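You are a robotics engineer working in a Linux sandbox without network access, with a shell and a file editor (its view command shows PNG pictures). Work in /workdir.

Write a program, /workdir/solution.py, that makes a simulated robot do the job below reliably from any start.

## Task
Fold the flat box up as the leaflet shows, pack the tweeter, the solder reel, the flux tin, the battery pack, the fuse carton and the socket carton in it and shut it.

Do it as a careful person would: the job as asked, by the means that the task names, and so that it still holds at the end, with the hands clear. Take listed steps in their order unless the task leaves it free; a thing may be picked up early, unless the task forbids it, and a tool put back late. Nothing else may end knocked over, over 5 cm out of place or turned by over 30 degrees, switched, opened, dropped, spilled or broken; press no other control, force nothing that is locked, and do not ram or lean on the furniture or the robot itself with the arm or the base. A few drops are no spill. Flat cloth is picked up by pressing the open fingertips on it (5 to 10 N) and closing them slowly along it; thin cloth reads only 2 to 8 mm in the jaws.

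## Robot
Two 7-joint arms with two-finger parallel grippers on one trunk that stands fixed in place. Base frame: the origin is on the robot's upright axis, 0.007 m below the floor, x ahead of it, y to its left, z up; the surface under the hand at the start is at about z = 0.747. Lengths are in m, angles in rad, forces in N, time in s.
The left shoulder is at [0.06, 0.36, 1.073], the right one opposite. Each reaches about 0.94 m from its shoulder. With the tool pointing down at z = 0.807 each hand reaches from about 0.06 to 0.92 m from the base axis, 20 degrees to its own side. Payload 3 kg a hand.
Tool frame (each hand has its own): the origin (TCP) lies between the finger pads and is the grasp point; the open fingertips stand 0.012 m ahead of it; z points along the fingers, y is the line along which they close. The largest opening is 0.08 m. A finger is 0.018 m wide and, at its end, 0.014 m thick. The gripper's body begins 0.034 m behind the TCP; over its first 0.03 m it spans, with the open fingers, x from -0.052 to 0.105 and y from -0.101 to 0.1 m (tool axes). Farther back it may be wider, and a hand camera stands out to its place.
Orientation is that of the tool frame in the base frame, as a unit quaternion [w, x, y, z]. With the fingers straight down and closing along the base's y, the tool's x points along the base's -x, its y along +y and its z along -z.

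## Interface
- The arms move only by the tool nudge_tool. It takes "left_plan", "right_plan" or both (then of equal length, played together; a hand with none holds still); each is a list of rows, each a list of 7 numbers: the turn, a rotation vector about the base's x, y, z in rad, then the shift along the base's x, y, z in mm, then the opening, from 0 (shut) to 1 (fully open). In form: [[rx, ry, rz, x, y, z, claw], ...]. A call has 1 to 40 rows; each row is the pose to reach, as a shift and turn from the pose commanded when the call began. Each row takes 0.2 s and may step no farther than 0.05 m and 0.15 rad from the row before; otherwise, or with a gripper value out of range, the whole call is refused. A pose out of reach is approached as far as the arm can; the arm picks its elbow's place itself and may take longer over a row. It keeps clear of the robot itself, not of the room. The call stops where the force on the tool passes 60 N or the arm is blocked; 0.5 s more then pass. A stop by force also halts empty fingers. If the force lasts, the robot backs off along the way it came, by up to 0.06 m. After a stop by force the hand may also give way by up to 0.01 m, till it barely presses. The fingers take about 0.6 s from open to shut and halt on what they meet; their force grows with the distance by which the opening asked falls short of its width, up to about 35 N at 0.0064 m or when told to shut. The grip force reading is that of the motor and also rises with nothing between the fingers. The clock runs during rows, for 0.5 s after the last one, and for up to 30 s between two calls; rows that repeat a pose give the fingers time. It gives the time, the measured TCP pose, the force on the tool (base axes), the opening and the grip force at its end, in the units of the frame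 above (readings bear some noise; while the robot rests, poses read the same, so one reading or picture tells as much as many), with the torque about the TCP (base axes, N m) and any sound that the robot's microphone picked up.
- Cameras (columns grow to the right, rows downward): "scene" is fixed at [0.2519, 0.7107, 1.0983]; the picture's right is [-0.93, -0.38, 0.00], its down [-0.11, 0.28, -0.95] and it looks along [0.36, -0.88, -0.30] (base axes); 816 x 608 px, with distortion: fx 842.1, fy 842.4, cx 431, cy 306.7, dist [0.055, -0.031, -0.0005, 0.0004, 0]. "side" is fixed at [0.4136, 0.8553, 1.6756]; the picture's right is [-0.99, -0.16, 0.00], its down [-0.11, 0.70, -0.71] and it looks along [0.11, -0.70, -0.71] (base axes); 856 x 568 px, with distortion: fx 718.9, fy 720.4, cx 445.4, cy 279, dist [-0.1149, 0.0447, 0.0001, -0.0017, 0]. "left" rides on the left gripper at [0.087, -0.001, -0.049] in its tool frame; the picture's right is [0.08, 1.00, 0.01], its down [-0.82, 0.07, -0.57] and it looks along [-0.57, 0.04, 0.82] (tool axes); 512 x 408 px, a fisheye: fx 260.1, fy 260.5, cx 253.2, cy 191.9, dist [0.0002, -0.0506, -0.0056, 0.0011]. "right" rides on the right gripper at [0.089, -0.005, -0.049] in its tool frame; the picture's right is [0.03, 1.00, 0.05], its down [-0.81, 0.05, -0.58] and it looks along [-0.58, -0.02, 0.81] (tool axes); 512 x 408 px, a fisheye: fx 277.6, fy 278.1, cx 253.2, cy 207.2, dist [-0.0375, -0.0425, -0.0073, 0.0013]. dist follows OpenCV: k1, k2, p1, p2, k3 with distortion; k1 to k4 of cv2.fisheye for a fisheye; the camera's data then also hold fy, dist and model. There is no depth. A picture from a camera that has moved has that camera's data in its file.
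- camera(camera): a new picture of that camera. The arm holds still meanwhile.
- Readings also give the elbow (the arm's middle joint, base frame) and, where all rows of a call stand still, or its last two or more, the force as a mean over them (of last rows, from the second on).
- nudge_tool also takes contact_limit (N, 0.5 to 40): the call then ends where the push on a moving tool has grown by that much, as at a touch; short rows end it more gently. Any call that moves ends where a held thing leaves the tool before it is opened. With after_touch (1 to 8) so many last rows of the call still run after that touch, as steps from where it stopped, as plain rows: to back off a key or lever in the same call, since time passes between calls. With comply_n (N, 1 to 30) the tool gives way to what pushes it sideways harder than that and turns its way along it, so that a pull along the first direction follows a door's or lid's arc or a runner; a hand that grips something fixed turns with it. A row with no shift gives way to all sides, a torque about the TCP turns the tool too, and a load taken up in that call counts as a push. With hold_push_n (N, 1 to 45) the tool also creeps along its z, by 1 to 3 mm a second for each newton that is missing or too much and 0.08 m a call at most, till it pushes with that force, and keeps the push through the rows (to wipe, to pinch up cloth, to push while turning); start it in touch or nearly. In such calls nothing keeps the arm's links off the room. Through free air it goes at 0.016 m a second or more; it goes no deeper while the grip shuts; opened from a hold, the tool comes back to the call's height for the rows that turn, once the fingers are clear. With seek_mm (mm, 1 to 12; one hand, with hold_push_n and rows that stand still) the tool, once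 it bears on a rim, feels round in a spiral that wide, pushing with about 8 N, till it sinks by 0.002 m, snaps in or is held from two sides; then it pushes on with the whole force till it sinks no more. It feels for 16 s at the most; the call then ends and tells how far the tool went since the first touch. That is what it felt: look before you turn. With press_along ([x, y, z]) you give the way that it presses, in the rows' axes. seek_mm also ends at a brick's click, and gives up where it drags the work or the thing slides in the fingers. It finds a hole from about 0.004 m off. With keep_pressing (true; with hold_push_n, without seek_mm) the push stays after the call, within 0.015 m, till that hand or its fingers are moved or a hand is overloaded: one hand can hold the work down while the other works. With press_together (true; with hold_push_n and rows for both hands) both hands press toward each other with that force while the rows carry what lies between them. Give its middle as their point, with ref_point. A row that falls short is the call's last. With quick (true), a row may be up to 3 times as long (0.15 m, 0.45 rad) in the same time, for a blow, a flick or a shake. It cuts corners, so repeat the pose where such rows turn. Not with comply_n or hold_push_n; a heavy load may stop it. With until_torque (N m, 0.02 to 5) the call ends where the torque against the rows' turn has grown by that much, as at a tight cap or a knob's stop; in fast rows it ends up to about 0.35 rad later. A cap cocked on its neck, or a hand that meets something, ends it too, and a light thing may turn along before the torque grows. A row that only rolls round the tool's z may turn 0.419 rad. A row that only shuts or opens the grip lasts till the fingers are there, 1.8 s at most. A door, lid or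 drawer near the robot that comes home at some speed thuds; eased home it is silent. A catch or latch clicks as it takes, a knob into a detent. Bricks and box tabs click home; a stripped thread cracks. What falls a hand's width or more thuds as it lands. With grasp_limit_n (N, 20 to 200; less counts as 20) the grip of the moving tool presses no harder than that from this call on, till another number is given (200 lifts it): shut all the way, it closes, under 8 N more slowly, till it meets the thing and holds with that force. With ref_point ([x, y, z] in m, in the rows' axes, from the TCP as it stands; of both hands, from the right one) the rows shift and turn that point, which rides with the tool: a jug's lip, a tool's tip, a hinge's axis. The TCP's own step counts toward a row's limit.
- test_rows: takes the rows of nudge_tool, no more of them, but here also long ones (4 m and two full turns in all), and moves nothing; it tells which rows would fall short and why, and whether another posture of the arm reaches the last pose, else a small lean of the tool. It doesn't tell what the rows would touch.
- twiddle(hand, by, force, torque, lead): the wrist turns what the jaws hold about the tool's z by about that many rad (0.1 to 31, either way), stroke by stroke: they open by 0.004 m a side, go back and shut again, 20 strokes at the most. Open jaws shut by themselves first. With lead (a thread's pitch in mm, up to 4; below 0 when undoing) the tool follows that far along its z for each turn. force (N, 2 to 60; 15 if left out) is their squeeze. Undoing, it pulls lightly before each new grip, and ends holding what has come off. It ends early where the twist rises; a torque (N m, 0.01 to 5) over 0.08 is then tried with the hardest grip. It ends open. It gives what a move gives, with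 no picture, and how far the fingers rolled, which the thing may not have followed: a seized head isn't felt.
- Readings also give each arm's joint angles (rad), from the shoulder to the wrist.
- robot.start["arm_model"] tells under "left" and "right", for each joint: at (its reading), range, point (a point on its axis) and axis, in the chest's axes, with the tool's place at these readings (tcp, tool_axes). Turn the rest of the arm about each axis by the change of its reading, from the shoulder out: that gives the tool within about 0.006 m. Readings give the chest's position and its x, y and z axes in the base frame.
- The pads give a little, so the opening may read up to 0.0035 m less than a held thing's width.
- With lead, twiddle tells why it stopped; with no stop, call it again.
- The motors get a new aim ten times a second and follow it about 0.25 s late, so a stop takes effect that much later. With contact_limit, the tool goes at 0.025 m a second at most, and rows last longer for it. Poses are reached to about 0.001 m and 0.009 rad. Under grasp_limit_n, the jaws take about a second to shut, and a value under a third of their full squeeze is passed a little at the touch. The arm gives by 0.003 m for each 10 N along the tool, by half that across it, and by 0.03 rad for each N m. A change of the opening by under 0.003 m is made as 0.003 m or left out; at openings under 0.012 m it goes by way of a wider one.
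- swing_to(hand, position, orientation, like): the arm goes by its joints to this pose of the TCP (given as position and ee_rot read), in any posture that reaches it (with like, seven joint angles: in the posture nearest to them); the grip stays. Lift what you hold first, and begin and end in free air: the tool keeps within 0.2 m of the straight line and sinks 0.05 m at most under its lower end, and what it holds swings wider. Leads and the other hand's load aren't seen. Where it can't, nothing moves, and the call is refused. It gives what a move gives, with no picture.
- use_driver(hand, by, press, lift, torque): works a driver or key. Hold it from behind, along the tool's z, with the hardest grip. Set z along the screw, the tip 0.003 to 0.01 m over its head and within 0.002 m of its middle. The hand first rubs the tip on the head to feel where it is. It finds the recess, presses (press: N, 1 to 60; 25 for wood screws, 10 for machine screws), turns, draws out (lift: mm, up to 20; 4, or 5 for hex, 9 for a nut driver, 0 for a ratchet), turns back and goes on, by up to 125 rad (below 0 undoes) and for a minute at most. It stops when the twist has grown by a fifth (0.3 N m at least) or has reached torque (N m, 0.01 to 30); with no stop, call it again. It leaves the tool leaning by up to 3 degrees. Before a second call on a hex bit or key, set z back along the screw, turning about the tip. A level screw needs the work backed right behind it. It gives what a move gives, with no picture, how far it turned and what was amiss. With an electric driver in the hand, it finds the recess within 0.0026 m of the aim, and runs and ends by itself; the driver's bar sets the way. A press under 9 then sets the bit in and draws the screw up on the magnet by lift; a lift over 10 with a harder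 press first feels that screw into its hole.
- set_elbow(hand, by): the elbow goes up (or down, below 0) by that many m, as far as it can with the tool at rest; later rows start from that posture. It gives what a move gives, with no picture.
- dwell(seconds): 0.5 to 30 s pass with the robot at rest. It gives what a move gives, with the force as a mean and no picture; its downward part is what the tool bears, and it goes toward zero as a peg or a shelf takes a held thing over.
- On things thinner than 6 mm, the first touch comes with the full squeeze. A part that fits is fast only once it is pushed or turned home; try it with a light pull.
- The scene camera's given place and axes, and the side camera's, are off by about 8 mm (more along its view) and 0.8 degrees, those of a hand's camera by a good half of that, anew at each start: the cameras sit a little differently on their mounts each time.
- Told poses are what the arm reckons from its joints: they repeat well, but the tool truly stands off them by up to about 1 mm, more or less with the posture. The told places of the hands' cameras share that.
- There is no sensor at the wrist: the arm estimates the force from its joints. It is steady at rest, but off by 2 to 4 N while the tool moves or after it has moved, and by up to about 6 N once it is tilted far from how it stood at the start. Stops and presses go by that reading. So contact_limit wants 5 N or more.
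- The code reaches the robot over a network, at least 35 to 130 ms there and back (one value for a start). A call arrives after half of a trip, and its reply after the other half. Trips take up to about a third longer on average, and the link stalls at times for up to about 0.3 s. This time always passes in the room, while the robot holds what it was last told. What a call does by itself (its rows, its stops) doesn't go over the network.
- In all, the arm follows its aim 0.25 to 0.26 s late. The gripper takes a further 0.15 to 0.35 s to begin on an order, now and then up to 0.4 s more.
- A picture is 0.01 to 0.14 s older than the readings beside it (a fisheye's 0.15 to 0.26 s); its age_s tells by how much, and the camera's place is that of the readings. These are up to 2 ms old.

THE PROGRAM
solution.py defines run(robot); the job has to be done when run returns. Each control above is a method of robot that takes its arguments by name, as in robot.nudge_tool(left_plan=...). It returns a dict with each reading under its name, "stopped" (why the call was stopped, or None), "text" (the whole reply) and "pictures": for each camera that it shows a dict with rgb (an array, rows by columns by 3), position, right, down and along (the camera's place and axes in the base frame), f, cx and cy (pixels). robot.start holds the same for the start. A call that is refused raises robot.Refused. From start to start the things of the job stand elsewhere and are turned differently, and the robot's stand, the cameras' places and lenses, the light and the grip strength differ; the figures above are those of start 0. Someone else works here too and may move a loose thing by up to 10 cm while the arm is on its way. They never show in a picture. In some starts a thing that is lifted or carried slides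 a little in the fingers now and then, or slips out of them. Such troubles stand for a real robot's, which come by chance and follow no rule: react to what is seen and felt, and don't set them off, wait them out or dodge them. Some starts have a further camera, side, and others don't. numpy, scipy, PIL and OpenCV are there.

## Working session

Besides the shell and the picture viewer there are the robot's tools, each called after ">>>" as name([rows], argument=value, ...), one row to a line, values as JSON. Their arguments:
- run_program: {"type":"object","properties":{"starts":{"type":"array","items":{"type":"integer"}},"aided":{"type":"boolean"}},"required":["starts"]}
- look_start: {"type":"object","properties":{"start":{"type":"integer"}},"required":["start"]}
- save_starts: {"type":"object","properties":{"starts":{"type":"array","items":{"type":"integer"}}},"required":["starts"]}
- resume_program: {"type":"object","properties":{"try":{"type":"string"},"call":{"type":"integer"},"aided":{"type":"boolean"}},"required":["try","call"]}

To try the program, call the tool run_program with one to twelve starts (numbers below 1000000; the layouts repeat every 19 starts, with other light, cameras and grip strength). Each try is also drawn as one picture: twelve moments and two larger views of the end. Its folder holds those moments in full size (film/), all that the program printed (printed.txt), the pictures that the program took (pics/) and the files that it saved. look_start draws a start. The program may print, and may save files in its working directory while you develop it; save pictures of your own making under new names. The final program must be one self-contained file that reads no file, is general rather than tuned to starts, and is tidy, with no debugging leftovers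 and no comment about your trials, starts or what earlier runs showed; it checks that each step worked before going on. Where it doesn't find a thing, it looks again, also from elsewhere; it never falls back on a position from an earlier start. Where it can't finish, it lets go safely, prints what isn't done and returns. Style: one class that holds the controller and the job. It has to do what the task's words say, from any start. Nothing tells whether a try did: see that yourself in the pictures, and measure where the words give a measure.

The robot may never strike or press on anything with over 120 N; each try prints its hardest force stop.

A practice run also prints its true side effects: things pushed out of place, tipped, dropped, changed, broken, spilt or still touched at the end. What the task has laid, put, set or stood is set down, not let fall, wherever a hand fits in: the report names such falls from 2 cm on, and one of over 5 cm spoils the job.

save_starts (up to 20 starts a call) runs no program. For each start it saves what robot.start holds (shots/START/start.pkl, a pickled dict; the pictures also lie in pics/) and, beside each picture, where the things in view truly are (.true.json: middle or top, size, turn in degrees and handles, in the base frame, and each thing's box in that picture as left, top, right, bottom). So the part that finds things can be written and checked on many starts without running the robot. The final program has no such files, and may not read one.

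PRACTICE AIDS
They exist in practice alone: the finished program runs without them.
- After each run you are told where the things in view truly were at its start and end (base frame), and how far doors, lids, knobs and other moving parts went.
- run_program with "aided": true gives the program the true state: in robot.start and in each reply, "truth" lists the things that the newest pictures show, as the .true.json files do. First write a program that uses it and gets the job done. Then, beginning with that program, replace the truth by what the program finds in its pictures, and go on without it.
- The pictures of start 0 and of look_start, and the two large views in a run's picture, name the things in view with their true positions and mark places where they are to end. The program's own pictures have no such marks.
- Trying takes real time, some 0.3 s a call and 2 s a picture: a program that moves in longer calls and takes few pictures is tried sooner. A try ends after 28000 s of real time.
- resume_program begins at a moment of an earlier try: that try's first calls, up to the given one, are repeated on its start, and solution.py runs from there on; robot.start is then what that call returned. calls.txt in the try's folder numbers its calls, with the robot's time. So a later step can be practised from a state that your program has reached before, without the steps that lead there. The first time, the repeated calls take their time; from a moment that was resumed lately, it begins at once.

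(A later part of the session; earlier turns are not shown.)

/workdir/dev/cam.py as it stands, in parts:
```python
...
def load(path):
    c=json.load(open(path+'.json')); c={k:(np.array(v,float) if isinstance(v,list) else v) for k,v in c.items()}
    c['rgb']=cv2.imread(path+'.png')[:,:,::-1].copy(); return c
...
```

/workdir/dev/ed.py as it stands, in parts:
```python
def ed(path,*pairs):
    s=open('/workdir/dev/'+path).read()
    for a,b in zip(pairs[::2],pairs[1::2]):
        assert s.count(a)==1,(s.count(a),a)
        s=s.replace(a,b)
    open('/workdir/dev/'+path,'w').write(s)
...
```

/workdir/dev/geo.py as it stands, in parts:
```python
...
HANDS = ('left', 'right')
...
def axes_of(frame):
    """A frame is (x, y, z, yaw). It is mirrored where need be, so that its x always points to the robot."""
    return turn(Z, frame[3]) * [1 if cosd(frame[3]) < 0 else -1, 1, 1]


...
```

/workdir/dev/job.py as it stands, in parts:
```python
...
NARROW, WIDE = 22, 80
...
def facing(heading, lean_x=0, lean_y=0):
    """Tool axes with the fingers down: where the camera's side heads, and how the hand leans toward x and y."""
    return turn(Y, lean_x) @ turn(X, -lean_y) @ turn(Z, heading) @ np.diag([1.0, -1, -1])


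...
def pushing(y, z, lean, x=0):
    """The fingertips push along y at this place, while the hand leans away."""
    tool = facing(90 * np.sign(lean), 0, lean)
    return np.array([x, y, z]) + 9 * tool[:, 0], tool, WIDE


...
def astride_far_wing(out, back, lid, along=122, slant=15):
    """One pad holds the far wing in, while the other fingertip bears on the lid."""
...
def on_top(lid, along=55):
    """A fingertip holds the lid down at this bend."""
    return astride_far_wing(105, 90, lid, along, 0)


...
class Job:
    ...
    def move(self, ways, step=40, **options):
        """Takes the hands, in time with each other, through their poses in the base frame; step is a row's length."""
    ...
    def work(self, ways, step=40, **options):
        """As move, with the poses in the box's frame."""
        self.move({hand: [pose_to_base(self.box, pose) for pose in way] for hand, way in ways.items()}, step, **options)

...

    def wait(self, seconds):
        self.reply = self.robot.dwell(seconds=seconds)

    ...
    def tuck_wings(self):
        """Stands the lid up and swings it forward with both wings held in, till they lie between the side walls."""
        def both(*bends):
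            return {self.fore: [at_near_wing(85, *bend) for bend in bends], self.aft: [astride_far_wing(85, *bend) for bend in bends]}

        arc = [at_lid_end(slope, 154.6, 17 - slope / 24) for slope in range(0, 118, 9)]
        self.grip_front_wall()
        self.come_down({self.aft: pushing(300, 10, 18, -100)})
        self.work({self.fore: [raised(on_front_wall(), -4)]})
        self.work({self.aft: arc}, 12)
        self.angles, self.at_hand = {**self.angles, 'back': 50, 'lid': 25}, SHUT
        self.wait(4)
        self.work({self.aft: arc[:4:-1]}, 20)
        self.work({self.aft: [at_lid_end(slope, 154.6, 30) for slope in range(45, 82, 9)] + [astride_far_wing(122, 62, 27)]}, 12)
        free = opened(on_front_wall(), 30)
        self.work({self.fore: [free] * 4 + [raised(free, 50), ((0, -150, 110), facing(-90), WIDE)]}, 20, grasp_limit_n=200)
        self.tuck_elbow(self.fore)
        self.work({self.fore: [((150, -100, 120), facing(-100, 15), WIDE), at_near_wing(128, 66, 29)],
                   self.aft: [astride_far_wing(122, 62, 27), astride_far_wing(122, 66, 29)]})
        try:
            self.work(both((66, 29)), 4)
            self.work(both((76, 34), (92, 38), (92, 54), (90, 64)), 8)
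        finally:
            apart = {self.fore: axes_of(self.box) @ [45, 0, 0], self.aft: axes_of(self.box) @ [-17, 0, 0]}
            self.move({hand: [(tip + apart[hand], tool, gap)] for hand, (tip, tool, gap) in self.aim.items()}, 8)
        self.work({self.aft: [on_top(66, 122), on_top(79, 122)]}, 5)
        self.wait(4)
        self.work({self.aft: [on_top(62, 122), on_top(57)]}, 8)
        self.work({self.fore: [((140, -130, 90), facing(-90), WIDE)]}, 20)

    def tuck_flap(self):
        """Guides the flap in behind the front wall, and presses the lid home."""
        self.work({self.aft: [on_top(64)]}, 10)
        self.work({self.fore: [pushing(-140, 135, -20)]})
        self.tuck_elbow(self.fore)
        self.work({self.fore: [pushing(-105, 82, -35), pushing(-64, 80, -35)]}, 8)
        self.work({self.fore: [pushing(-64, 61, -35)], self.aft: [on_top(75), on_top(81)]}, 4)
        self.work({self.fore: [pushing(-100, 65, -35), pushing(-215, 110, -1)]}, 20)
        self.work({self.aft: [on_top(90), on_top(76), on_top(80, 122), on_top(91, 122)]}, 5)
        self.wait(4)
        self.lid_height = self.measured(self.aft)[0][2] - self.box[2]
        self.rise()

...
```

```bash
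cd /workdir/dev; cat wrap.py; cat R S F; cat driver.py; cat ex.py | head -60; ls ../tries 2>/dev/null | tail -15; ls ..
```

```text
import sys,pickle,warnings,traceback; sys.path.insert(0,'/workdir/dev'); warnings.simplefilter('ignore')
import job
from job import *
np.set_printoptions(precision=1,suppress=True,linewidth=200)
NAMES={'front wall':'front','wall top':'top','inner wall':'inner','back wall':'back','lid':'lid','lid flap':'flap'}
for a,b in(('side','side'),('front ear','front ear'),('back ear','back ear'),('lid wing','wing')): NAMES['right '+a]=b+'+'; NAMES['left '+a]=b+'-'
SH=lambda n:''.join(w[0] for w in n.split())+(n[-1] if n[-1] in'+-' else n[1])
class Proxy:
    def __init__(s,r,n): s.r=r; s.n=n; s.start=r.start; s.Refused=r.Refused; s.T={}; s.age={}; s.eat(r.start)
    def eat(s,x):
        for t in x.get('truth',[]): s.T[t['name']]=t; s.age[t['name']]=s.n
    def __getattr__(s,k):
        def f(**a):
            x=getattr(s.r,k)(**a); s.n+=1; s.eat(x)
            if 'clock' in x:
                s.clock=x['clock']; g=sys._getframe(1)
                while g.f_code.co_name in('move','work','wait','squeeze'): g=g.f_back
                j=getattr(s,'job',None); ex=[l for l in x['text'].split('\n') if not l.startswith(('left_','right_','chest','clock','left joints','right joints','stops so far','hardest press'))]
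                if ex and k!='swing_to': print('  !',s.n,g.f_code.co_name,[e[:90] for e in ex],file=open('rep.txt','a'))
                if j is not None and j.box is not None:
                    j.reply=x; t=f'{s.n} {s.clock:.0f}s {g.f_code.co_name}:{g.f_lineno}'
                    for h in HANDS:
                        if h+'_plan' in a or np.linalg.norm(x[h+'_contact_force'])>8: t+=f" {h[0]}{to_frame(j.box,j.measured(h)[0]).round()} f{(np.array(x[h+'_contact_force'])@axes_of(j.box)).round()} g{x[h+'_finger_gap']*1000:.0f}"
                    open('joints.txt','a').write(repr((s.n,g.f_code.co_name,[x[h+'_joint angles'] for h in HANDS],[x[h+'_elbow'] for h in HANDS]))+'\n')
                    open('log.txt','a').write(' '.join((t+' '+j.truth()).replace('. ',' ').replace('.]',']').split())+'\n')
            return x
        return f
class Dev(Job):
    def __init__(s,robot,state=None,call=None):
        n=0; robot.start.setdefault('arm_model',pickle.load(open('/workdir/shots/0/start.pkl','rb'))['arm_model'])
        if state: n=int(state.split('/')[1]); D=pickle.load(open(f'/workdir/runs/{state}.pkl','rb')); fresh='left_position' in robot.start; robot.start.update({} if fresh else D['reply'])
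        super().__init__(Proxy(robot,n)); s.robot.job=s; s.shown={}
        if state:
            s.clicks=D.get('heard','').count('click'); s.__dict__.update(D); s.robot.T={**D['T'],**s.robot.T}; s.robot.clock=robot.start['clock']
            s.views=[{**v,'rgb':np.float32(v['rgb']),'grey':np.float32(v['rgb']).mean(2)} for v in s.views]
            if call: s.robot.n=call; s.reply=robot.start; s.aim={h:s.measured(h) for h in HANDS}
    def true_angles(s):
        A={NAMES[n[9:]]:t['now'] for n,t in s.robot.T.items() if 'now' in t and n[9:] in NAMES}
        T,age=s.robot.T,s.robot.age; L='flat box lid'
        if age.get(L,0)>age.get('flat box back wall',0):
            b=T['flat box']; _,y,z=to_frame(np.r_[np.array(b['centre'])*1000,b['yaw']],np.array(T[L]['centre'])*1000)
            A['back']=np.degrees(np.arctan2(z,y-80.5)-np.arctan2(76.5*sind(A['lid']),45+76.5*cosd(A['lid'])))
        return A if s.fore=='left' else {k.translate({43:45,45:43}):v for k,v in A.items()}
    def truth(s):
        b=s.robot.T.get('flat box')
        if not b: return ''
        return f"b{to_frame(s.box,np.array(b['centre'])*1000).round()} y{(b['yaw']-s.box[3]+180)%360-180:.0f} "+(f"t{b['tilt']} " if b['tilt'] else '')+' '.join(f'{SH(k)}={v:.0f}' for k,v in s.true_angles().items() if abs(v-s.shown.get(k,0))>1.5 and not s.shown.update({k:v}))
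    def save(s,pre=''):
        D={k:v for k,v in s.__dict__.items() if k!='robot'}; D['tangles']=s.true_angles(); D['T']=dict(s.robot.T)
        D['views']=[{**v,'rgb':np.float16(v['rgb']),'grey':None} for v in s.views]
        D['reply']={k:v for k,v in s.reply.items() if k!='pictures'}
        pickle.dump(D,open(f'{pre}{s.robot.n}.pkl','wb'))
    def work(s,ways,*a,**k):
        if not getattr(s,'split',0): return super().work(ways,*a,**k)
        for i in range(0,max(map(len,ways.values())),s.split): super().work({h:w[i:i+s.split] or w[-1:] for h,w in ways.items()},*a,**k)
    def go(s,first=0,last=99):
        for k,(task,*a) in list(enumerate(s.steps()))[first:last]:
            try: s.achieve(task,*a)
            finally: s.report(f'#{k}')
    def inspect(s,*a,**k):
        new=not s.views
        try: return super().inspect(*a,**k)
        finally:
            if new and s.views: s.save()
    def close_up(s,hand,place):
        v=super().close_up(hand,place); s.views=[v]; s.save('c'); s.views=[]; return v
    def report(s,tag):
        A=s.true_angles(); s.__dict__.setdefault('told',{})
        print(s.robot.n,f'{s.robot.clock:.0f}s',tag,'%.2f'%agreement(s.views,s.box,s.angles),' '.join(s.truth().split()),' '.join(f'{SH(k)}={v:.0f}/{s.angles[k]:.0f}' for k,v in A.items() if abs(v-s.told.get(k,0))>2.5 and not s.told.update({k:v})),file=open('rep.txt','a'))
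        s.save()
#!/bin/bash
# R state:first:last[:split] ...  -> resume script that picks the state by the robot's clock
cat > /workdir/solution.py <<EOF
import sys; sys.path.insert(0,'/workdir/dev')
from wrap import *
def run(robot):
    job.ATTEMPTS=3
    st,a,b,*sp=min((x.split(':') for x in '$*'.split()),key=lambda x:abs(pickle.load(open(f'/workdir/runs/{x[0]}.pkl','rb'))['reply']['clock']-robot.start['clock']))
    j=Dev(robot,st); j.split=int(sp[0]) if sp else 0
    try: j.go(int(a),int(b))
    except (RuntimeError,TimeoutError) as e: print(e)
EOF
#!/bin/bash
# short summary of runs
for d in /workdir/runs/$1*; do echo "== $(basename $d)"; sed 's/ b\[[^]]*\] y-\?[0-9]*//; s/stopped in row [0-9]* //; s/the force on the tool //; s/changed by as much.*/touch/; s/passed its limit at//; s/(the reading.*//; s/ hand)//; s/ [0-9]*s #/ #/' $d/rep.txt | tr -d "[]'" | tr -s ' ' | tr '\n' '|' | cut -c1-1500; echo; done
#!/bin/bash
/workdir/dev/L $1 $2 $3 | sed 's/fold_front://; s/press_tabs:/p/; s/raise_edge:/re/; s/ y-\?0//; s/ fe[+-]=[0-9]*//g; s/-0\b/0/g'
import sys; sys.path.insert(0,'/workdir/dev')
from wrap import *
def run(robot):
    j=Dev(robot)
    try:
        j.go(0,1); print(j.bench,j.station); j.go(1)
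    except (RuntimeError,TimeoutError) as e: print(e)
from wrap import *; import kin,glob
A=np.array
for run,n,st in (('113_start25',872,0),('113_start32',1209,0),('111_start20',998,'106_start20/972'),('113_start31',1189,0)):
    st=st or run+'/%d'%max(int(f.split('/')[-1][:-4]) for f in glob.glob(f'/workdir/runs/{run}/[0-9]*.pkl') if int(f.split('/')[-1][:-4])<n)
    D=pickle.load(open(f'/workdir/runs/{st}.pkl','rb')); box=D['box']; F,B=D['fore'],D['aft']; print(st,box,F)
    J={e[0]:e[2] for e in map(eval,open(f'/workdir/runs/{run}/joints.txt'))}
    for w0 in ((A([160,-125,70]),facing(-90),80),(A([170,-125,70]),facing(-90,-8),80),(A([165,-125,70]),facing(-90,-5,-8),80)):
        Q=dict(zip(HANDS,map(A,J[n]))); out=[]; x,lean,z=0,-28,39; m=0
        def to(h,p):
            global m
            p=pose_to_base(box,p); Q[h],e=kin.ARM[h].line(Q[h],tcp_of(p)/1000,p[1]); m=max(m,Q[h][3]); return '%d'%(1000*kin.clear(*Q.values()))+('!' if e>1e-3 else '')
        to(B,astride_far_wing(102,90,64)); p=at_near_wing(130,90,64)
        for w in [w0,pushing(-150,60,lean,x),pushing(-80,z,lean,x)]:
            out+=[to(F,blend(p,w,s)) for s in np.linspace(0,1,13)[1:]][2::3]
            p=w
        out+=['|',to(B,on_top(66,122)),to(B,on_top(79,122))]
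        print(' ',*out,'q4 %.2f'%m,Q[F])
dev
pics
runs
shots
solution.py
start0
```

```bash
cd /workdir/dev; sed -n 308,316p job.py; ./S 113 | cut -c1-260 | head -70
```

```text
    def look_from(self, poses):
        self.move({hand: [pose] * 3 for hand, pose in poses.items()})
        views = []
        for hand in poses:
            pose = self.measured(hand)
            picture = self.robot.camera(camera=hand)['pictures'][hand]
            views.append({**make_view(picture, tcp_of(pose), *pose[1:], self.seats[hand]), 'white': self.whites[hand]})
        for hand in poses:
            self.tuck_elbow(hand)
== 113_start23
40 #0 1.00 | ! 175 close_gently (right: the held thing left the tool; the commanded pose is now the|282 #1 1.00 |302 #2 1.00 s+=46/46|328 #3 1.00 s-=49/47|339 #4 0.96 fe+=-6/0 be-=-4/0 s+=83/82 be+=-6/0 s-=83/81 fe-=-3/0|352 #5 0.00 fe+=81/84 s+=80/82|369 #6 0

== 113_start25
57 #0 0.99 |164 #1 1.00 |184 #2 1.00 s+=43/44|206 #3 1.00 s-=51/51|216 #4 0.99 s-=83/82 s+=81/80|268 #5 0.00 fe+=80/82|287 #6 0.00 fe-=80/80| ! 314 fold_front (left: the held thing left the tool; the commanded pose is now the | ! 319 press_tabs heard: click, c

== 113_start27
44 #0 1.00 |239 #1 1.00 |265 #2 1.00 s+=41/42|288 #3 1.00 s-=51/51|303 #4 0.99 s+=82/80 be-=-3/0 fe-=-3/0 s-=84/83|337 #5 0.00 fe+=80/82|353 #6 0.00 fe-=78/80| ! 390 press_tabs heard: click, click|410 #7 0.00 fe+=90/89 in=90/89 to=90/89 s+=89/89 fr=89/89 fe-=9

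== 113_start31
45 #0 1.00 |212 #1 1.00 |234 #2 1.00 s+=40/40|262 #3 1.00 s-=51/50|274 #4 0.99 fe-=-4/0 be-=-5/0 s-=84/82 s+=82/81|287 #5 0.00 fe+=80/82 s+=80/81|304 #6 0.00 fe-=80/80 s-=81/82| ! 333 fold_front (left: the held thing left the tool; the commanded pose is now th

== 113_start32
41 #0 1.00 |165 #1 1.00 |192 #2 0.96 s+=44/44|217 #3 0.97 s-=47/44|233 #4 0.93 s+=82/81 be-=-4/0 fe-=-4/0 s-=83/81|267 #5 0.00 fe+=80/80|287 #6 0.00 fe-=79/78 s-=80/81| ! 319 fold_front (right: the held thing left the tool; the commanded pose is now the| ! 331

== 113_start33
41 #0 1.00 |164 #1 1.00 |191 #2 1.00 s+=46/46|218 #3 1.00 s-=51/50|236 #4 0.95 fe+=-7/0 s+=84/82 be+=-7/0 be-=-5/0 fe-=-4/0 s-=83/82|249 #5 0.00 fe+=80/82 s+=81/82|266 #6 0.00 fe-=80/80 s-=80/82| ! 304 press_tabs heard: click, click|327 #7 0.00 in=89/89 to=90/

== 113_start34
39 #0 1.00 |188 #1 1.00 |210 #2 1.00 s+=42/41|237 #3 1.00 s-=52/51|253 #4 0.99 fe-=-6/0 s+=82/80 s-=85/83 be-=-7/0|267 #5 0.00 fe+=80/82 s+=80/80|284 #6 0.00 fe-=79/80 s-=82/83| ! 343 press_tabs heard: click, click|358 #7 0.00 in=90/89 to=90/89 fr=89/89 fe+=90

== 113_start35
42 #0 1.00 |76 #1 1.00 |98 #2 1.00 s+=41/41|127 #3 1.00 s-=51/51|145 #4 0.99 fe-=-5/0 be-=-6/0 s-=84/83 s+=82/81|158 #5 0.00 fe+=81/82|175 #6 0.00 fe-=80/80 s-=82/83| ! 226 press_tabs heard: click, click|248 #7 0.00 in=89/89 fe-=90/89 to=90/89 fr=89/89 fe+=90/

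== 113_start36
40 #0 1.00 |142 #1 1.00 | ! 159 raise_edge left hand out of reach, approached as far as the arm can: row 2 (row 2: the arm would meet|198 #2 1.00 s+=41/39|238 #3 1.00 s-=52/51|256 #4 1.00 s-=83/81 s+=81/80|271 #5 0.00 fe+=80/84 s+=78/80|290 #6 0.00 fe-=80/84| 

== 113_start37
39 #0 1.00 | ! 120 slide_box (right: 63 N (the readin|153 #1 0.97 |180 #2 0.99 s+=42/39|207 #3 0.99 s-=51/51|223 #4 0.98 s+=82/79 be-=-5/0 s-=84/83 fe-=-4/0|237 #5 0.00 fe+=80/82|254 #6 0.00 fe-=78/82| ! 289 press_tabs heard: click, click|313 #7 0.00 s+=89/89 
```

```bash
cd /workdir/dev; ./F 113_start25 852 900 | cut -c1-200; echo; ./F 113_start32 1190 1240 | cut -c1-200
```

```text
853 hover:251 l[0 -78 95] f[2 -2 1] g30 b[1 0 1]
857 grip_front_wall:689 l[0 -78 22] f[2 -2 0] g10 b[0 1 1]
858 hover:251 r[-78 282 153] f[-1 2 0] b[0 1 1]
859 hover:251 r[-100 309 95] f[-1 1 0] b[0 1 1]
862 tuck_wings:888 l[0 -78 22] f[4 -4 11] g10 b[0 1 1]
863 tuck_wings:889 l[-1 -78 22] f[3 -2 11] g10 r[-100 30 171] f[-2 3 -2] b[-1 1 1] li=26 ba=90
864 tuck_wings:891 l[-1 -78 22] f[3 -3 11] g10 b[-1 1 1]
865 tuck_wings:892 l[-1 -78 22] f[4 -3 11] g10 r[-100 233 113] f[-3 2 1] b[-1 1 1]
866 tuck_wings:893 l[-1 -78 22] f[0 -3 10] g10 r[-86 105 163] f[-1 1 -1] b[-1 0 1] y1 li=28 ba=61
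867 tuck_wings:895 l[0 -150 110] f[0 -1 1] b[0 0 1] y1
869 tuck_wings:897 l[177 61 139] f[2 -2 2] r[-86 89 164] f[-1 1 -1] b[-1 0 1] y1 ba=66
870 tuck_wings:900 l[136 62 139] f[9 -3 2] g79 r[-52 90 164] f[-11 1 -3] b[8 -12 1] y3 w-=94 ba=62 w+=115
871 tuck_wings:901 l[128 -40 84] f[11 -6 12] r[-63 -15 122] f[-7 4 3] b[-8 -29 1] y4 w-=95 be-=97 li=60 ba=73 s-=92 w+=103 s+=92
872 tuck_wings:904 l[175 -42 81] f[0 -2 2] r[-78 -16 119] f[0 1 -1] b[-6 -27 1] y5 w-=85 be-=92 li=58 ba=77 s-=89 w+=85 s+=89
873 rise:265 l[175 -41 107] f[1 -2 0] r[-78 -16 119] f[0 1 -1] b[-6 -27 1] y5
886 hover:251 l[0 -78 95] f[0 -2 2] g30 b[1 2 1]
890 grip_front_wall:689 l[1 -78 22] f[1 -3 1] g10 b[1 1 1]
891 slide_box:595 l[-6 -33 22] f[1 -3 1] g10 b[1 45 1] y-6 ba=55
892 rise:265 l[0 -78 110] f[0 -2 0] g20 r[-72 208 240] f[-1 0 0] b[-1 1 1] to=89
898 hover:251 l[1 -78 95] f[0 -3 3] g30 b[0 1 1]

1191 hover:251 r[0 -77 95] f[-1 1 1] g30 b[0 0 1]
1194 grip_front_wall:689 r[0 -78 22] f[-1 0 1] g10 b[0 0 1] in=92
1195 hover:251 l[-100 308 95] f[1 0 0] b[0 0 1]
1199 tuck_wings:888 r[0 -78 22] f[3 -1 10] g10 b[0 0 1]
1200 tuck_wings:889 l[-101 31 171] f[1 1 0] r[0 -78 22] f[3 0 10] g10 b[-1 0 1] ba=90 li=25
1201 tuck_wings:891 r[0 -78 22] f[3 -1 10] g10 b[-1 0 1]
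1202 tuck_wings:892 l[-100 233 113] f[1 0 2] r[-1 -78 22] f[2 -2 10] g10 b[-1 0 1]
1203 tuck_wings:893 l[-86 105 163] f[1 1 0] r[-1 -78 22] f[2 1 10] g10 b[-1 0 1] ba=71 li=14
1204 tuck_wings:895 r[0 -150 110] f[-1 2 -1] b[-1 0 1]
1206 tuck_wings:897 l[-86 89 163] f[-1 2 0] r[177 61 139] f[-2 1 0] b[-1 0 1] ba=76
1207 tuck_wings:900 l[-53 90 164] f[-8 2 -2] r[137 61 140] f[9 1 0] g78 b[5 -1 1] w+=113 w-=88
1208 tuck_wings:901 l[-57 -17 97] f[-14 10 6] r[138 -49 70] f[15 -11 -1] g75 b[-1 2 6] y-5 t3 ba=83 li=69 w+=95 w-=99
1209 tuck_wings:904 l[-65 -23 92] f[-1 -1 -1] r[181 -46 68] f[-1 1 0] b[0 4 1] y-6 ba=88 li=66 w+=87 w-=87
1210 tuck_wings:905 l[-66 -28 76] f[3 3 8] b[-1 2 1] y-6 ba=90 li=76
1211 tuck_wings:906 l[-66 -28 76] f[3 3 8] b[-1 2 1] y-6
1212 tuck_wings:907 l[-65 45 77] f[0 -1 0] b[-1 2 1] y-6
1213 tuck_wings:908 r[140 -130 90] f[-2 2 0] b[-1 2 1] y-6
1214 tuck_flap:912 l[-66 41 72] f[0 0 0] b[-1 2 1] y-6
1215 tuck_flap:913 r[0 -149 132] f[-1 2 -1] b[-1 2 1] y-6
1217 tuck_flap:915 r[0 -72 75] f[-2 0 1] b[0 9 1] y-5
1218 tuck_flap:916 l[-66 37 62] f[5 6 9] r[0 -72 57] f[-2 -2 2] b[0 10 1] y-5
1219 tuck_flap:917 l[-65 36 62] f[4 4 9] r[0 -224 110] f[-1 2 0] b[0 10 1] y-5
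1220 tuck_flap:918 l[-66 -31 66] f[6 13 36] b[-1 -31 1] y-5 be-=94 to=90
1221 tuck_flap:919 l[-66 -32 66] f[6 12 36] b[-1 -31 1] y-5 be-=100
1222 rise:265 l[-65 -31 110] f[0 1 0] r[-1 -224 110] f[-1 2 0] b[-1 -31 1] y-5 be-=96
1228 shut:876 r[0 -109 193] f[-1 1 0] b[0 0 1]
1229 shut:876 r[0 -168 157] f[-2 2 0] b[0 0 1]
1230 shut:877 l[-65 42 152] f[0 0 0] b[0 0 1] be-=91
1231 tuck_flap:912 l[-66 42 72] f[1 1 0] b[0 0 1]
1232 tuck_flap:913 r[0 -149 132] f[0 2 0] b[0 0 1]
1233 tuck_flap:915 r[0 -72 75] f[-1 0 -1] b[0 4 1]
1234 tuck_flap:916 l[-65 36 59] f[1 2 4] r[0 -72 56] f[-1 0 0] b[1 6 1] li=79 fl=98
1235 tuck_flap:917 r[0 -224 110] f[-1 2 0] b[1 6 1]
1236 tuck_flap:918 l[-65 -32 47] f[0 1 2] g79 b[0 5 1] li=90 fl=94
1237 tuck_flap:919 b[0 5 1]
1238 rise:265 l[-65 -31 110] f[1 0 0] r[0 -224 110] f[-1 2 0] b[0 5 1]
```

```bash
cd /workdir; sed -n 1,75p dev/geo.py | cut -c1-170
```

```text
from contextlib import suppress
from itertools import product

import cv2
import numpy as np
from scipy import ndimage
from scipy.optimize import least_squares, linear_sum_assignment
from scipy.spatial.transform import Rotation

X, Y, Z = np.eye(3)
HANDS = ('left', 'right')


# ---------------------------------------------------------------- geometry

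def sind(a):
    return np.sin(np.radians(a))


def cosd(a):
    return np.cos(np.radians(a))


def unit(v):
    return v / (np.linalg.norm(v, axis=-1, keepdims=True) + 1e-9)


def turn(axis, degrees=1.0):
    return cv2.Rodrigues(np.asarray(axis, float) * np.radians(degrees))[0]


def axes_of(frame):
    """A frame is (x, y, z, yaw). It is mirrored where need be, so that its x always points to the robot."""
    return turn(Z, frame[3]) * [1 if cosd(frame[3]) < 0 else -1, 1, 1]


def to_base(frame, points):
    return np.asarray(points, float) @ axes_of(frame).T + frame[:3]


def to_frame(frame, points):
    return (np.asarray(points, float) - frame[:3]) @ axes_of(frame)


def lattice(*axes):
    return np.stack(np.meshgrid(*axes, indexing='ij'), -1)


# ---------------------------------------------------------------- the box

def cutting_plan():
    """Each panel's parent and outline in the flat blank; its crease joins the first and last corner."""
    def band(*half):
        return np.array([*half, *[(-x, y) for x, y in half[::-1]]])

    plan = {'floor': (None, band((96.5, -81.5), (96.5, 81.5))),
            'front': ('floor', band((97.5, -81.5), (97.5, -126.5))),
            'top': ('front', band((94, -126.5), (94, -133.6))),
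            'inner': ('top', band((94, -133.6), (92, -177), (70, -177), (70, -179.5), (37, -179.5), (37, -177))),
            'back': ('floor', band((96.5, 81.5), (96.5, 126.5))),
            'lid': ('back', band((93, 126.5), (93, 279.6))),
            'flap': ('lid', band((88.5, 279.6), (76.5, 319)))}
    for s, tag in ((1, '+'), (-1, '-')):
        for name, parent, corners in (
                ('side', 'floor', [(96.5, -78.4), (142, -78.4), (142, 78.4), (96.5, 78.4)]),
                ('front ear', 'side' + tag, [(99.5, -78.4), (99.5, -137.5), (129.5, -137.5), (140.5, -117), (140.5, -78.4)]),
                ('back ear', 'side' + tag, [(99.5, 78.4), (99.5, 132), (129.5, 132), (140.5, 112), (140.5, 78.4)]),
                ('wing', 'lid', [(92, 133), (106, 140), (118, 152), (126, 165), (130, 177), (130, 261.5), (92, 275)])):
            plan[name + tag] = (parent, np.array(corners) * [s, 1])
    return plan


PANELS = cutting_plan()
CARD = 3.0
```

```bash
cd /workdir/dev; cp job.py job_ctx14.py; cat ed.py; python - <<'EOF'
from ed import *
ed('job.py',
'''        try:
            self.work(both((66, 29)), 4)
            self.work(both((76, 34), (92, 38), (92, 54), (90, 64)), 8)
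        finally:
            apart = {self.fore: axes_of(self.box) @ [45, 0, 0], self.aft: axes_of(self.box) @ [-17, 0, 0]}
            self.move({hand: [(tip + apart[hand], tool, gap)] for hand, (tip, tool, gap) in self.aim.items()}, 8)
        self.work({self.aft: [on_top(66, 122), on_top(79, 122)]}, 5)
        self.wait(4)
        self.work({self.aft: [on_top(62, 122), on_top(57)]}, 8)
        self.work({self.fore: [((140, -130, 90), facing(-90), WIDE)]}, 20)
''',
'''        bends = list(np.linspace((92, 41), (90, 64), 9))
        try:
            self.work(both((66, 29)), 4)
            self.work(both((76, 34), (92, 38)), 8)
            while bends and self.load() < 12:
                self.work(both(bends.pop(0)), 4)
        finally:
            apart = {self.fore: axes_of(self.box) @ [45, 0, 0], self.aft: axes_of(self.box) @ [-17, 0, 0]}
            self.move({hand: [(tip + apart[hand], tool, gap)] for hand, (tip, tool, gap) in self.aim.items()}, 8)
        self.sink_wings(bends)

    def sink_wings(self, bends):
        """Takes the lid through these bends and on, till the wings' friction holds it.

        A box that has slid forward leaves its back wall leaning and the wings on the ears; pushing it back frees them.
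        """
        self.work({self.fore: [((165, -125, 70), facing(-90, -5, -8), WIDE), pushing(-150, 60, -28), pushing(-130, 39, -28)]}, 20)
        for y in range(-125, -79, 5):
            self.work({self.fore: [pushing(y, 39, -28)]})
            while bends and self.load() < 10:
                self.work({self.aft: [astride_far_wing(102, *bends.pop(0))]}, 4)
        self.work({self.fore: [pushing(-125, 60, -35)]}, 10)
        self.work({self.aft: [on_top(66, 122), on_top(79, 122)]}, 5, contact_limit=25)
        self.wait(4)
        self.work({self.aft: [on_top(62, 122), on_top(57)]}, 8)
''',
'''        self.work({self.fore: [pushing(-105, 82, -35), pushing(-64, 80, -35)]}, 8)
        self.work({self.fore: [pushing(-64, 61, -35)], self.aft: [on_top(75), on_top(81)]}, 4)
''',
'''        self.work({self.fore: [pushing(-115, 70, -35), pushing(-80, 61, -35)]}, 8)
        self.work({self.aft: [on_top(75), on_top(81)]}, 4)
        self.work({self.fore: [pushing(-59, 61, -35)]}, 4)
''',
'''    def wait(self, seconds):
''',
'''    def load(self):
        """How hard the hands bear down."""
        return sum(self.reply[hand + '_contact_force'][2] for hand in HANDS)

    def wait(self, seconds):
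''')
EOF
./R 113_start25/852:17:18 106_start20/972:17:18 113_start32/1190:17:18 113_start34/872:17:18 113_start31/1170:17:18 104_start2/719:17:18; ls ../runs | tail -3
```

```text
def ed(path,*pairs):
    s=open('/workdir/dev/'+path).read()
    for a,b in zip(pairs[::2],pairs[1::2]):
        assert s.count(a)==1,(s.count(a),a)
        s=s.replace(a,b)
    open('/workdir/dev/'+path,'w').write(s)
def put(path,text):
    """replace the functions or methods defined in text by name; a new one goes after the one before it"""
    import re
    s=open('/workdir/dev/'+path).read(); text=text.strip('\n'); ind=re.match(' *',text).group(); end=None
    for blk in re.split(r'\n+(?=%sdef )'%ind,text):
        name=re.match(r' *def (\w+)',blk).group(1)
        m=re.search(r'^%sdef %s\(.*(\n+%s .*)*'%(ind,name,ind),s,re.M)
        if m: a,b=m.span()
        else: a=b=end; blk=('\n\n' if ind else '\n\n\n')+blk
        s=s[:a]+blk+s[b:]; end=a+len(blk)
    open('/workdir/dev/'+path,'w').write(s)
def cut(path,*names):
    import re
    s=open('/workdir/dev/'+path).read()
    for name in names:
        m=re.search(r'^( *)def %s\(.*(\n+\1 .*)*\n+'%name,s,re.M); s=s[:m.start()]+s[m.end():]
    open('/workdir/dev/'+path,'w').write(s)
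113_start35
113_start36
113_start37
```

>>> resume_program(try="113_start25", call=852, aided=true)

```text
start 25: the program ran to its end; ended at 1698 s after 64 calls; force stops 0; side effects: none; picture: runs/114_start25/film.png
truly, at the start (base frame, m): flat box middle [0.477, -0.091, 0.751], turned 160.0 degrees; tweeter middle [0.518, -0.49, 0.761], turned -19.0 degrees; flat box inside top [0.476, -0.092, 0.753], turned 160.0 degrees; solder reel middle [0.521, 0.14, 0.759], turned 51.0 degrees; flux tin middle [0.355, -0.452, 0.758], turned -35.0 degrees; battery pack middle [0.656, 0.144, 0.758], turned -45.0 degrees; fuse carton middle [0.471, 0.292, 0.759], turned -41.0 degrees; socket carton middle [0.631, -0.309, 0.76], turned 160.0 degrees; flat box left lid wing middle [0.508, -0.322, 0.751], turned to 0.0 degrees (shut 90.0, open 0.0); flat box left back ear middle [0.552, -0.229, 0.751], turned to 0.0 degrees (shut 90.0, open 0.0); flat box lid middle [0.406, -0.281, 0.751], turned to -0.0 degrees (shut 90.0, open 0.0); flat box back wall middle [0.441, -0.188, 0.751], turned to -0.0 degrees (shut 90.0, open 0.0); flat box left side middle [0.588, -0.132, 0.751], turned to 0.0 degrees (shut 90.0, open 0.0); flat box lid flap middle [0.374, -0.37, 0.751], turned to 0.0 degrees (shut 90.0, open 0.0); flat box inner wall middle [0.53, 0.055, 0.751], turned to 0.0 degrees (shut 90.0, open 0.0); flat box wall top middle [0.522, 0.032, 0.751], turned to -0.0 degrees (shut 90.0, open 0.0)
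truly, at the end (base frame, m): flat box middle [0.487, 0.068, 0.751], turned -178.0 degrees; flat box inside top [0.487, 0.067, 0.753], turned -178.0 degrees; solder reel middle [0.537, 0.03, 0.762], turned 40.0 degrees; battery pack middle [0.484, 0.09, 0.761], turned 3.0 degrees; fuse carton middle [0.424, 0.087, 0.762], turned 3.0 degrees; socket carton middle [0.544, 0.095, 0.763], turned 3.0 degrees; flat box lid middle [0.487, 0.061, 0.795], turned to 93.3 degrees (shut 90.0, open 0.0); flat box wall top middle [0.484, 0.147, 0.796], turned to 89.2 degrees (shut 90.0, open 0.0); flat box lid flap middle [0.484, 0.137, 0.776], turned to 92.9 degrees (shut 90.0, open 0.0); flat box inner wall middle [0.484, 0.143, 0.774], turned to 89.9 degrees (shut 90.0, open 0.0); flat box front wall middle [0.484, 0.15, 0.774], turned to 89.3 degrees (shut 90.0, open 0.0); flat box right lid wing middle [0.394, 0.06, 0.778], turned to 87.5 degrees (shut 90.0, open 0.0); flat box left lid wing middle [0.58, 0.068, 0.778], turned to 87.5 degrees (shut 90.0, open 0.0); flat box back wall middle [0.49, -0.014, 0.774], turned to 87.5 degrees (shut 90.0, open 0.0); flat box right side middle [0.39, 0.064, 0.774], turned to 89.3 degrees (shut 90.0, open 0.0); flat box left side middle [0.584, 0.072, 0.774], turned to 89.3 degrees (shut 90.0, open 0.0)
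truly, parts that move: flat box left lid wing turns from 90 (shut) to 0 (open) degrees: 0 at the start, 0 to 102.6 on the way, 87.5 at the end; flat box left back ear turns from 90 (shut) to 0 (open) degrees: 0 at the start, -11.5 to 157.9 on the way, 89.7 at the end; flat box lid turns from 90 (shut) to 0 (open) degrees: -0 at the start, -0 to 93.3 on the way, 93.3 at the end; flat box back wall turns from 90 (shut) to 0 (open) degrees: -0 at the start, -0.1 to 87.9 on the way, 87.5 at the end; flat box left side turns from 90 (shut) to 0 (open) degrees: 0 at the start, 0 to 142.3 on the way, 89.3 at the end; flat box lid flap turns from 90 (shut) to 0 (open) degrees: 0 at the start, 0 to 158.3 on the way, 92.9 at the end; flat box inner wall turns from 90 (shut) to 0 (open) degrees: 0 at the start, 0 to 106.7 on the way, 89.9 at the end; flat box wall top turns from 90 (shut) to 0 (open) degrees: -0 at the start, -0 to 98.4 on the way, 89.2 at the end
```

```bash
cd /workdir/dev; ./F 114_start25 868 920 | cut -c1-170
```

```text
868 tuck_wings:893 l[0 -78 22] f[3 -3 11] g10 r[-100 30 171] f[0 1 -1] b[0 1 1] li=26 ba=90
869 tuck_wings:895 l[0 -78 22] f[3 -3 11] g10 b[0 1 1]
870 tuck_wings:896 l[0 -77 22] f[3 -3 11] g10 r[-100 233 113] f[-3 2 1] b[0 1 1]
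871 tuck_wings:897 l[-1 -78 22] f[1 -2 10] g10 r[-86 105 163] f[-2 3 -1] b[-1 0 1] li=28 ba=61
872 tuck_wings:899 l[0 -150 110] f[0 -1 0] b[-1 1 1]
874 tuck_wings:901 l[177 61 139] f[1 -3 1] r[-86 89 163] f[-2 2 -1] b[-1 -1 1] y1 ba=66
875 tuck_wings:905 l[136 62 140] f[13 -3 1] g79 r[-51 89 164] f[-9 1 -3] b[9 -9 1] y3 w-=94 li=30 ba=62 w+=115
876 tuck_wings:906 l[138 -23 108] f[11 -5 0] g79 r[-53 5 138] f[-12 4 4] b[1 -13 1] y5 w-=99 li=54 ba=73 w+=104
877 tuck_wings:908 l[138 -27 103] f[11 -4 -2] g79 r[-53 0 134] f[-12 6 5] b[1 -12 1] y6 li=57
878 tuck_wings:908 l[138 -31 99] f[13 -5 -1] g79 r[-54 -3 131] f[-12 6 8] b[0 -12 1] y6 be-=94 li=59
879 tuck_wings:908 l[137 -33 96] f[15 -9 6] g79 r[-55 -6 129] f[-13 6 10] b[-1 -11 1] y6 w-=97 be-=103 ba=74
880 tuck_wings:911 l[181 -32 97] f[1 -2 1] r[-65 -8 121] f[0 2 -1] b[1 -13 1] y8 w-=85 be-=92 ba=78 w+=85
881 sink_wings:919 l[0 -137 35] f[1 -2 2] b[1 -14 1] y8 li=57
882 sink_wings:921 l[0 -133 35] f[1 -2 1] b[1 -14 1] y8
883 sink_wings:923 r[-65 -11 117] f[-1 3 0] b[2 -21 1] y9
884 sink_wings:923 r[-65 -14 112] f[-2 2 0] b[3 -28 1] y10
885 sink_wings:923 r[-65 -17 108] f[-2 3 1] b[3 -30 1] y11 ba=80
886 sink_wings:923 r[-65 -19 102] f[-1 3 1] b[3 -30 1] y11 ba=81
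887 sink_wings:923 r[-64 -21 98] f[-1 2 0] b[3 -30 1] y11 li=59 ba=84
888 sink_wings:923 r[-64 -23 92] f[-1 1 0] b[3 -30 1] y11 ba=86
889 sink_wings:921 l[0 -128 35] f[2 -3 1] b[4 -26 1] y10 w-=87 ba=88
890 sink_wings:921 l[0 -122 35] f[1 -2 2] b[6 -21 1] y9 ba=89
891 sink_wings:921 l[0 -118 35] f[1 -2 0] b[8 -18 1] y8
892 sink_wings:921 l[0 -113 35] f[0 -3 2] b[9 -14 1] y6
893 sink_wings:921 l[0 -108 35] f[0 -2 2] b[11 -11 1] y4
894 sink_wings:921 l[0 -103 35] f[-1 -4 2] b[13 -8 1] y3 li=61
895 sink_wings:921 l[0 -98 35] f[1 -4 2] b[16 -5 1] y1 ba=92
896 sink_wings:921 l[-1 -93 35] f[1 -3 1] b[16 -1 1] ba=93
897 sink_wings:921 l[0 -88 35] f[2 -4 1] b[16 4 1] ba=95
898 sink_wings:924 l[-1 -133 55] f[1 -1 0] b[16 3 1] li=64 ba=90
899 sink_wings:925 r[-66 -30 77] f[0 5 10] b[15 0 1] y1 li=75
900 sink_wings:926 r[-66 -30 77] f[0 4 10] b[15 0 1] y1
901 sink_wings:927 r[-65 45 78] f[-1 1 0] b[15 2 1] be-=89 li=67 ba=83
902 tuck_flap:931 r[-65 41 73] f[-2 1 3] b[15 2 1] li=72
903 tuck_flap:932 l[0 -149 132] f[0 -2 1] b[15 1 1] y1 ba=85
905 tuck_flap:934 l[0 -87 56] f[1 -2 2] b[14 1 1] y1
906 tuck_flap:935 r[-65 35 58] f[-1 0 2] b[14 1 1] y1
907 tuck_flap:936 l[-1 -68 56] f[0 -6 -1] b[14 2 1] fl=122
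908 tuck_flap:937 l[0 -224 111] f[1 -1 1] b[13 2 1] li=83 ba=88 fl=93
909 tuck_flap:938 r[-65 -32 47] f[0 0 4] b[15 -38 1] y6 li=93
910 tuck_flap:939 b[15 -38 1] y6
911 rise:265 l[0 -224 110] f[1 -2 0] r[-65 -32 110] f[-2 1 -2] b[15 -37 1] y6
```

```bash
cd /workdir/dev; python - <<'EOF'
from ed import *
ed('job.py',
'''        self.work({self.aft: [on_top(90), on_top(76), on_top(80, 122), on_top(91, 122)]}, 5)
        self.wait(4)
''',
'''        for way in ([on_top(92)], [on_top(72), on_top(78, 122), on_top(91, 122)]):
            self.work({self.aft: way}, 5)
            self.wait(4)
''')
EOF
cat > ../solution.tmp <<'EOF'
EOF
rm ../solution.tmp
```

```text
(no output)
```

>>> resume_program(try="106_start20", call=972, aided=true)

```text
start 20: the program ran to its end; ended at 1829 s after 78 calls; force stops 0; side effects: none; picture: runs/115_start20/film.png
truly, at the start (base frame, m): flat box middle [0.558, 0.194, 0.75], turned 145.0 degrees; tweeter middle [0.531, -0.247, 0.758], turned -88.0 degrees; flat box inside top [0.557, 0.193, 0.751], turned 145.0 degrees; solder reel middle [0.562, 0.428, 0.758], turned -79.0 degrees; flux tin middle [0.453, -0.296, 0.757], turned -30.0 degrees; battery pack middle [0.378, 0.327, 0.756], turned 62.0 degrees; fuse carton middle [0.639, 0.432, 0.758], turned -68.0 degrees; socket carton middle [0.649, -0.369, 0.758], turned 143.0 degrees; flat box right front ear middle [0.521, 0.35, 0.75], turned to -0.0 degrees (shut 90.0, open 0.0); flat box right side middle [0.46, 0.262, 0.75], turned to 0.0 degrees (shut 90.0, open 0.0); flat box front wall middle [0.617, 0.28, 0.75], turned to -0.0 degrees (shut 90.0, open 0.0); flat box wall top middle [0.632, 0.301, 0.75], turned to -0.0 degrees (shut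 90.0, open 0.0); flat box inner wall middle [0.646, 0.322, 0.75], turned to 0.0 degrees (shut 90.0, open 0.0); blue jack plug middle [0.513, 0.538, 0.755], turned 147.0 degrees; flat box left lid wing middle [0.53, -0.037, 0.75], turned to 0.0 degrees (shut 90.0, open 0.0); flat box right back ear middle [0.401, 0.177, 0.75], turned to 0.0 degrees (shut 90.0, open 0.0)
truly, at the end (base frame, m): flat box middle [0.571, -0.002, 0.75], turned -174.0 degrees; tweeter middle [0.577, -0.046, 0.761], turned -91.0 degrees; flat box inside top [0.571, -0.004, 0.751], turned -174.0 degrees; solder reel middle [0.624, -0.036, 0.761], turned -118.0 degrees; flux tin middle [0.527, -0.049, 0.76], turned -16.0 degrees; battery pack middle [0.567, 0.019, 0.759], turned 7.0 degrees; fuse carton middle [0.51, 0.011, 0.761], turned -173.0 degrees; socket carton middle [0.627, 0.023, 0.761], turned -173.0 degrees; flat box lid middle [0.572, -0.008, 0.794], turned to 91.8 degrees (shut 90.0, open 0.0); flat box wall top middle [0.562, 0.076, 0.795], turned to 83.1 degrees (shut 90.0, open 0.0); flat box lid flap middle [0.564, 0.067, 0.775], turned to 93.9 degrees (shut 90.0, open 0.0); flat box inner wall middle [0.563, 0.072, 0.773], turned to 95.9 degrees (shut 90.0, open 0.0); flat box front wall middle [0.562, 0.079, 0.772], turned to 89.4 degrees (shut 90.0, open 0.0); flat box right lid wing middle [0.479, -0.015, 0.777], turned to 87.5 degrees (shut 90.0, open 0.0); flat box left lid wing middle [0.664, 0.005, 0.777], turned to 87.5 degrees (shut 90.0, open 0.0); flat box right side middle [0.475, -0.013, 0.772], turned to 89.1 degrees (shut 90.0, open 0.0)
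truly, parts that move: flat box right front ear turns from 90 (shut) to 0 (open) degrees: -0 at the start, -0 to -0 on the way, -0 at the end; flat box right side turns from 90 (shut) to 0 (open) degrees: 0 at the start, 0 to 89.2 on the way, 89.1 at the end; flat box front wall turns from 90 (shut) to 0 (open) degrees: -0 at the start, -0 to 89.5 on the way, 89.4 at the end; flat box wall top turns from 90 (shut) to 0 (open) degrees: -0 at the start, -0 to 83.8 on the way, 83.1 at the end; flat box inner wall turns from 90 (shut) to 0 (open) degrees: 0 at the start, 0 to 96.8 on the way, 95.9 at the end; flat box left lid wing turns from 90 (shut) to 0 (open) degrees: 0 at the start, 0 to 103.3 on the way, 87.5 at the end; flat box right back ear turns from 90 (shut) to 0 (open) degrees: 0 at the start, 0 to 92.6 on the way, 92.6 at the end; flat box lid flap turns from 90 (shut) to 0 (open) degrees: 94.1 at the start, 93.6 to 112.4 on the way, 93.9 at the end
```

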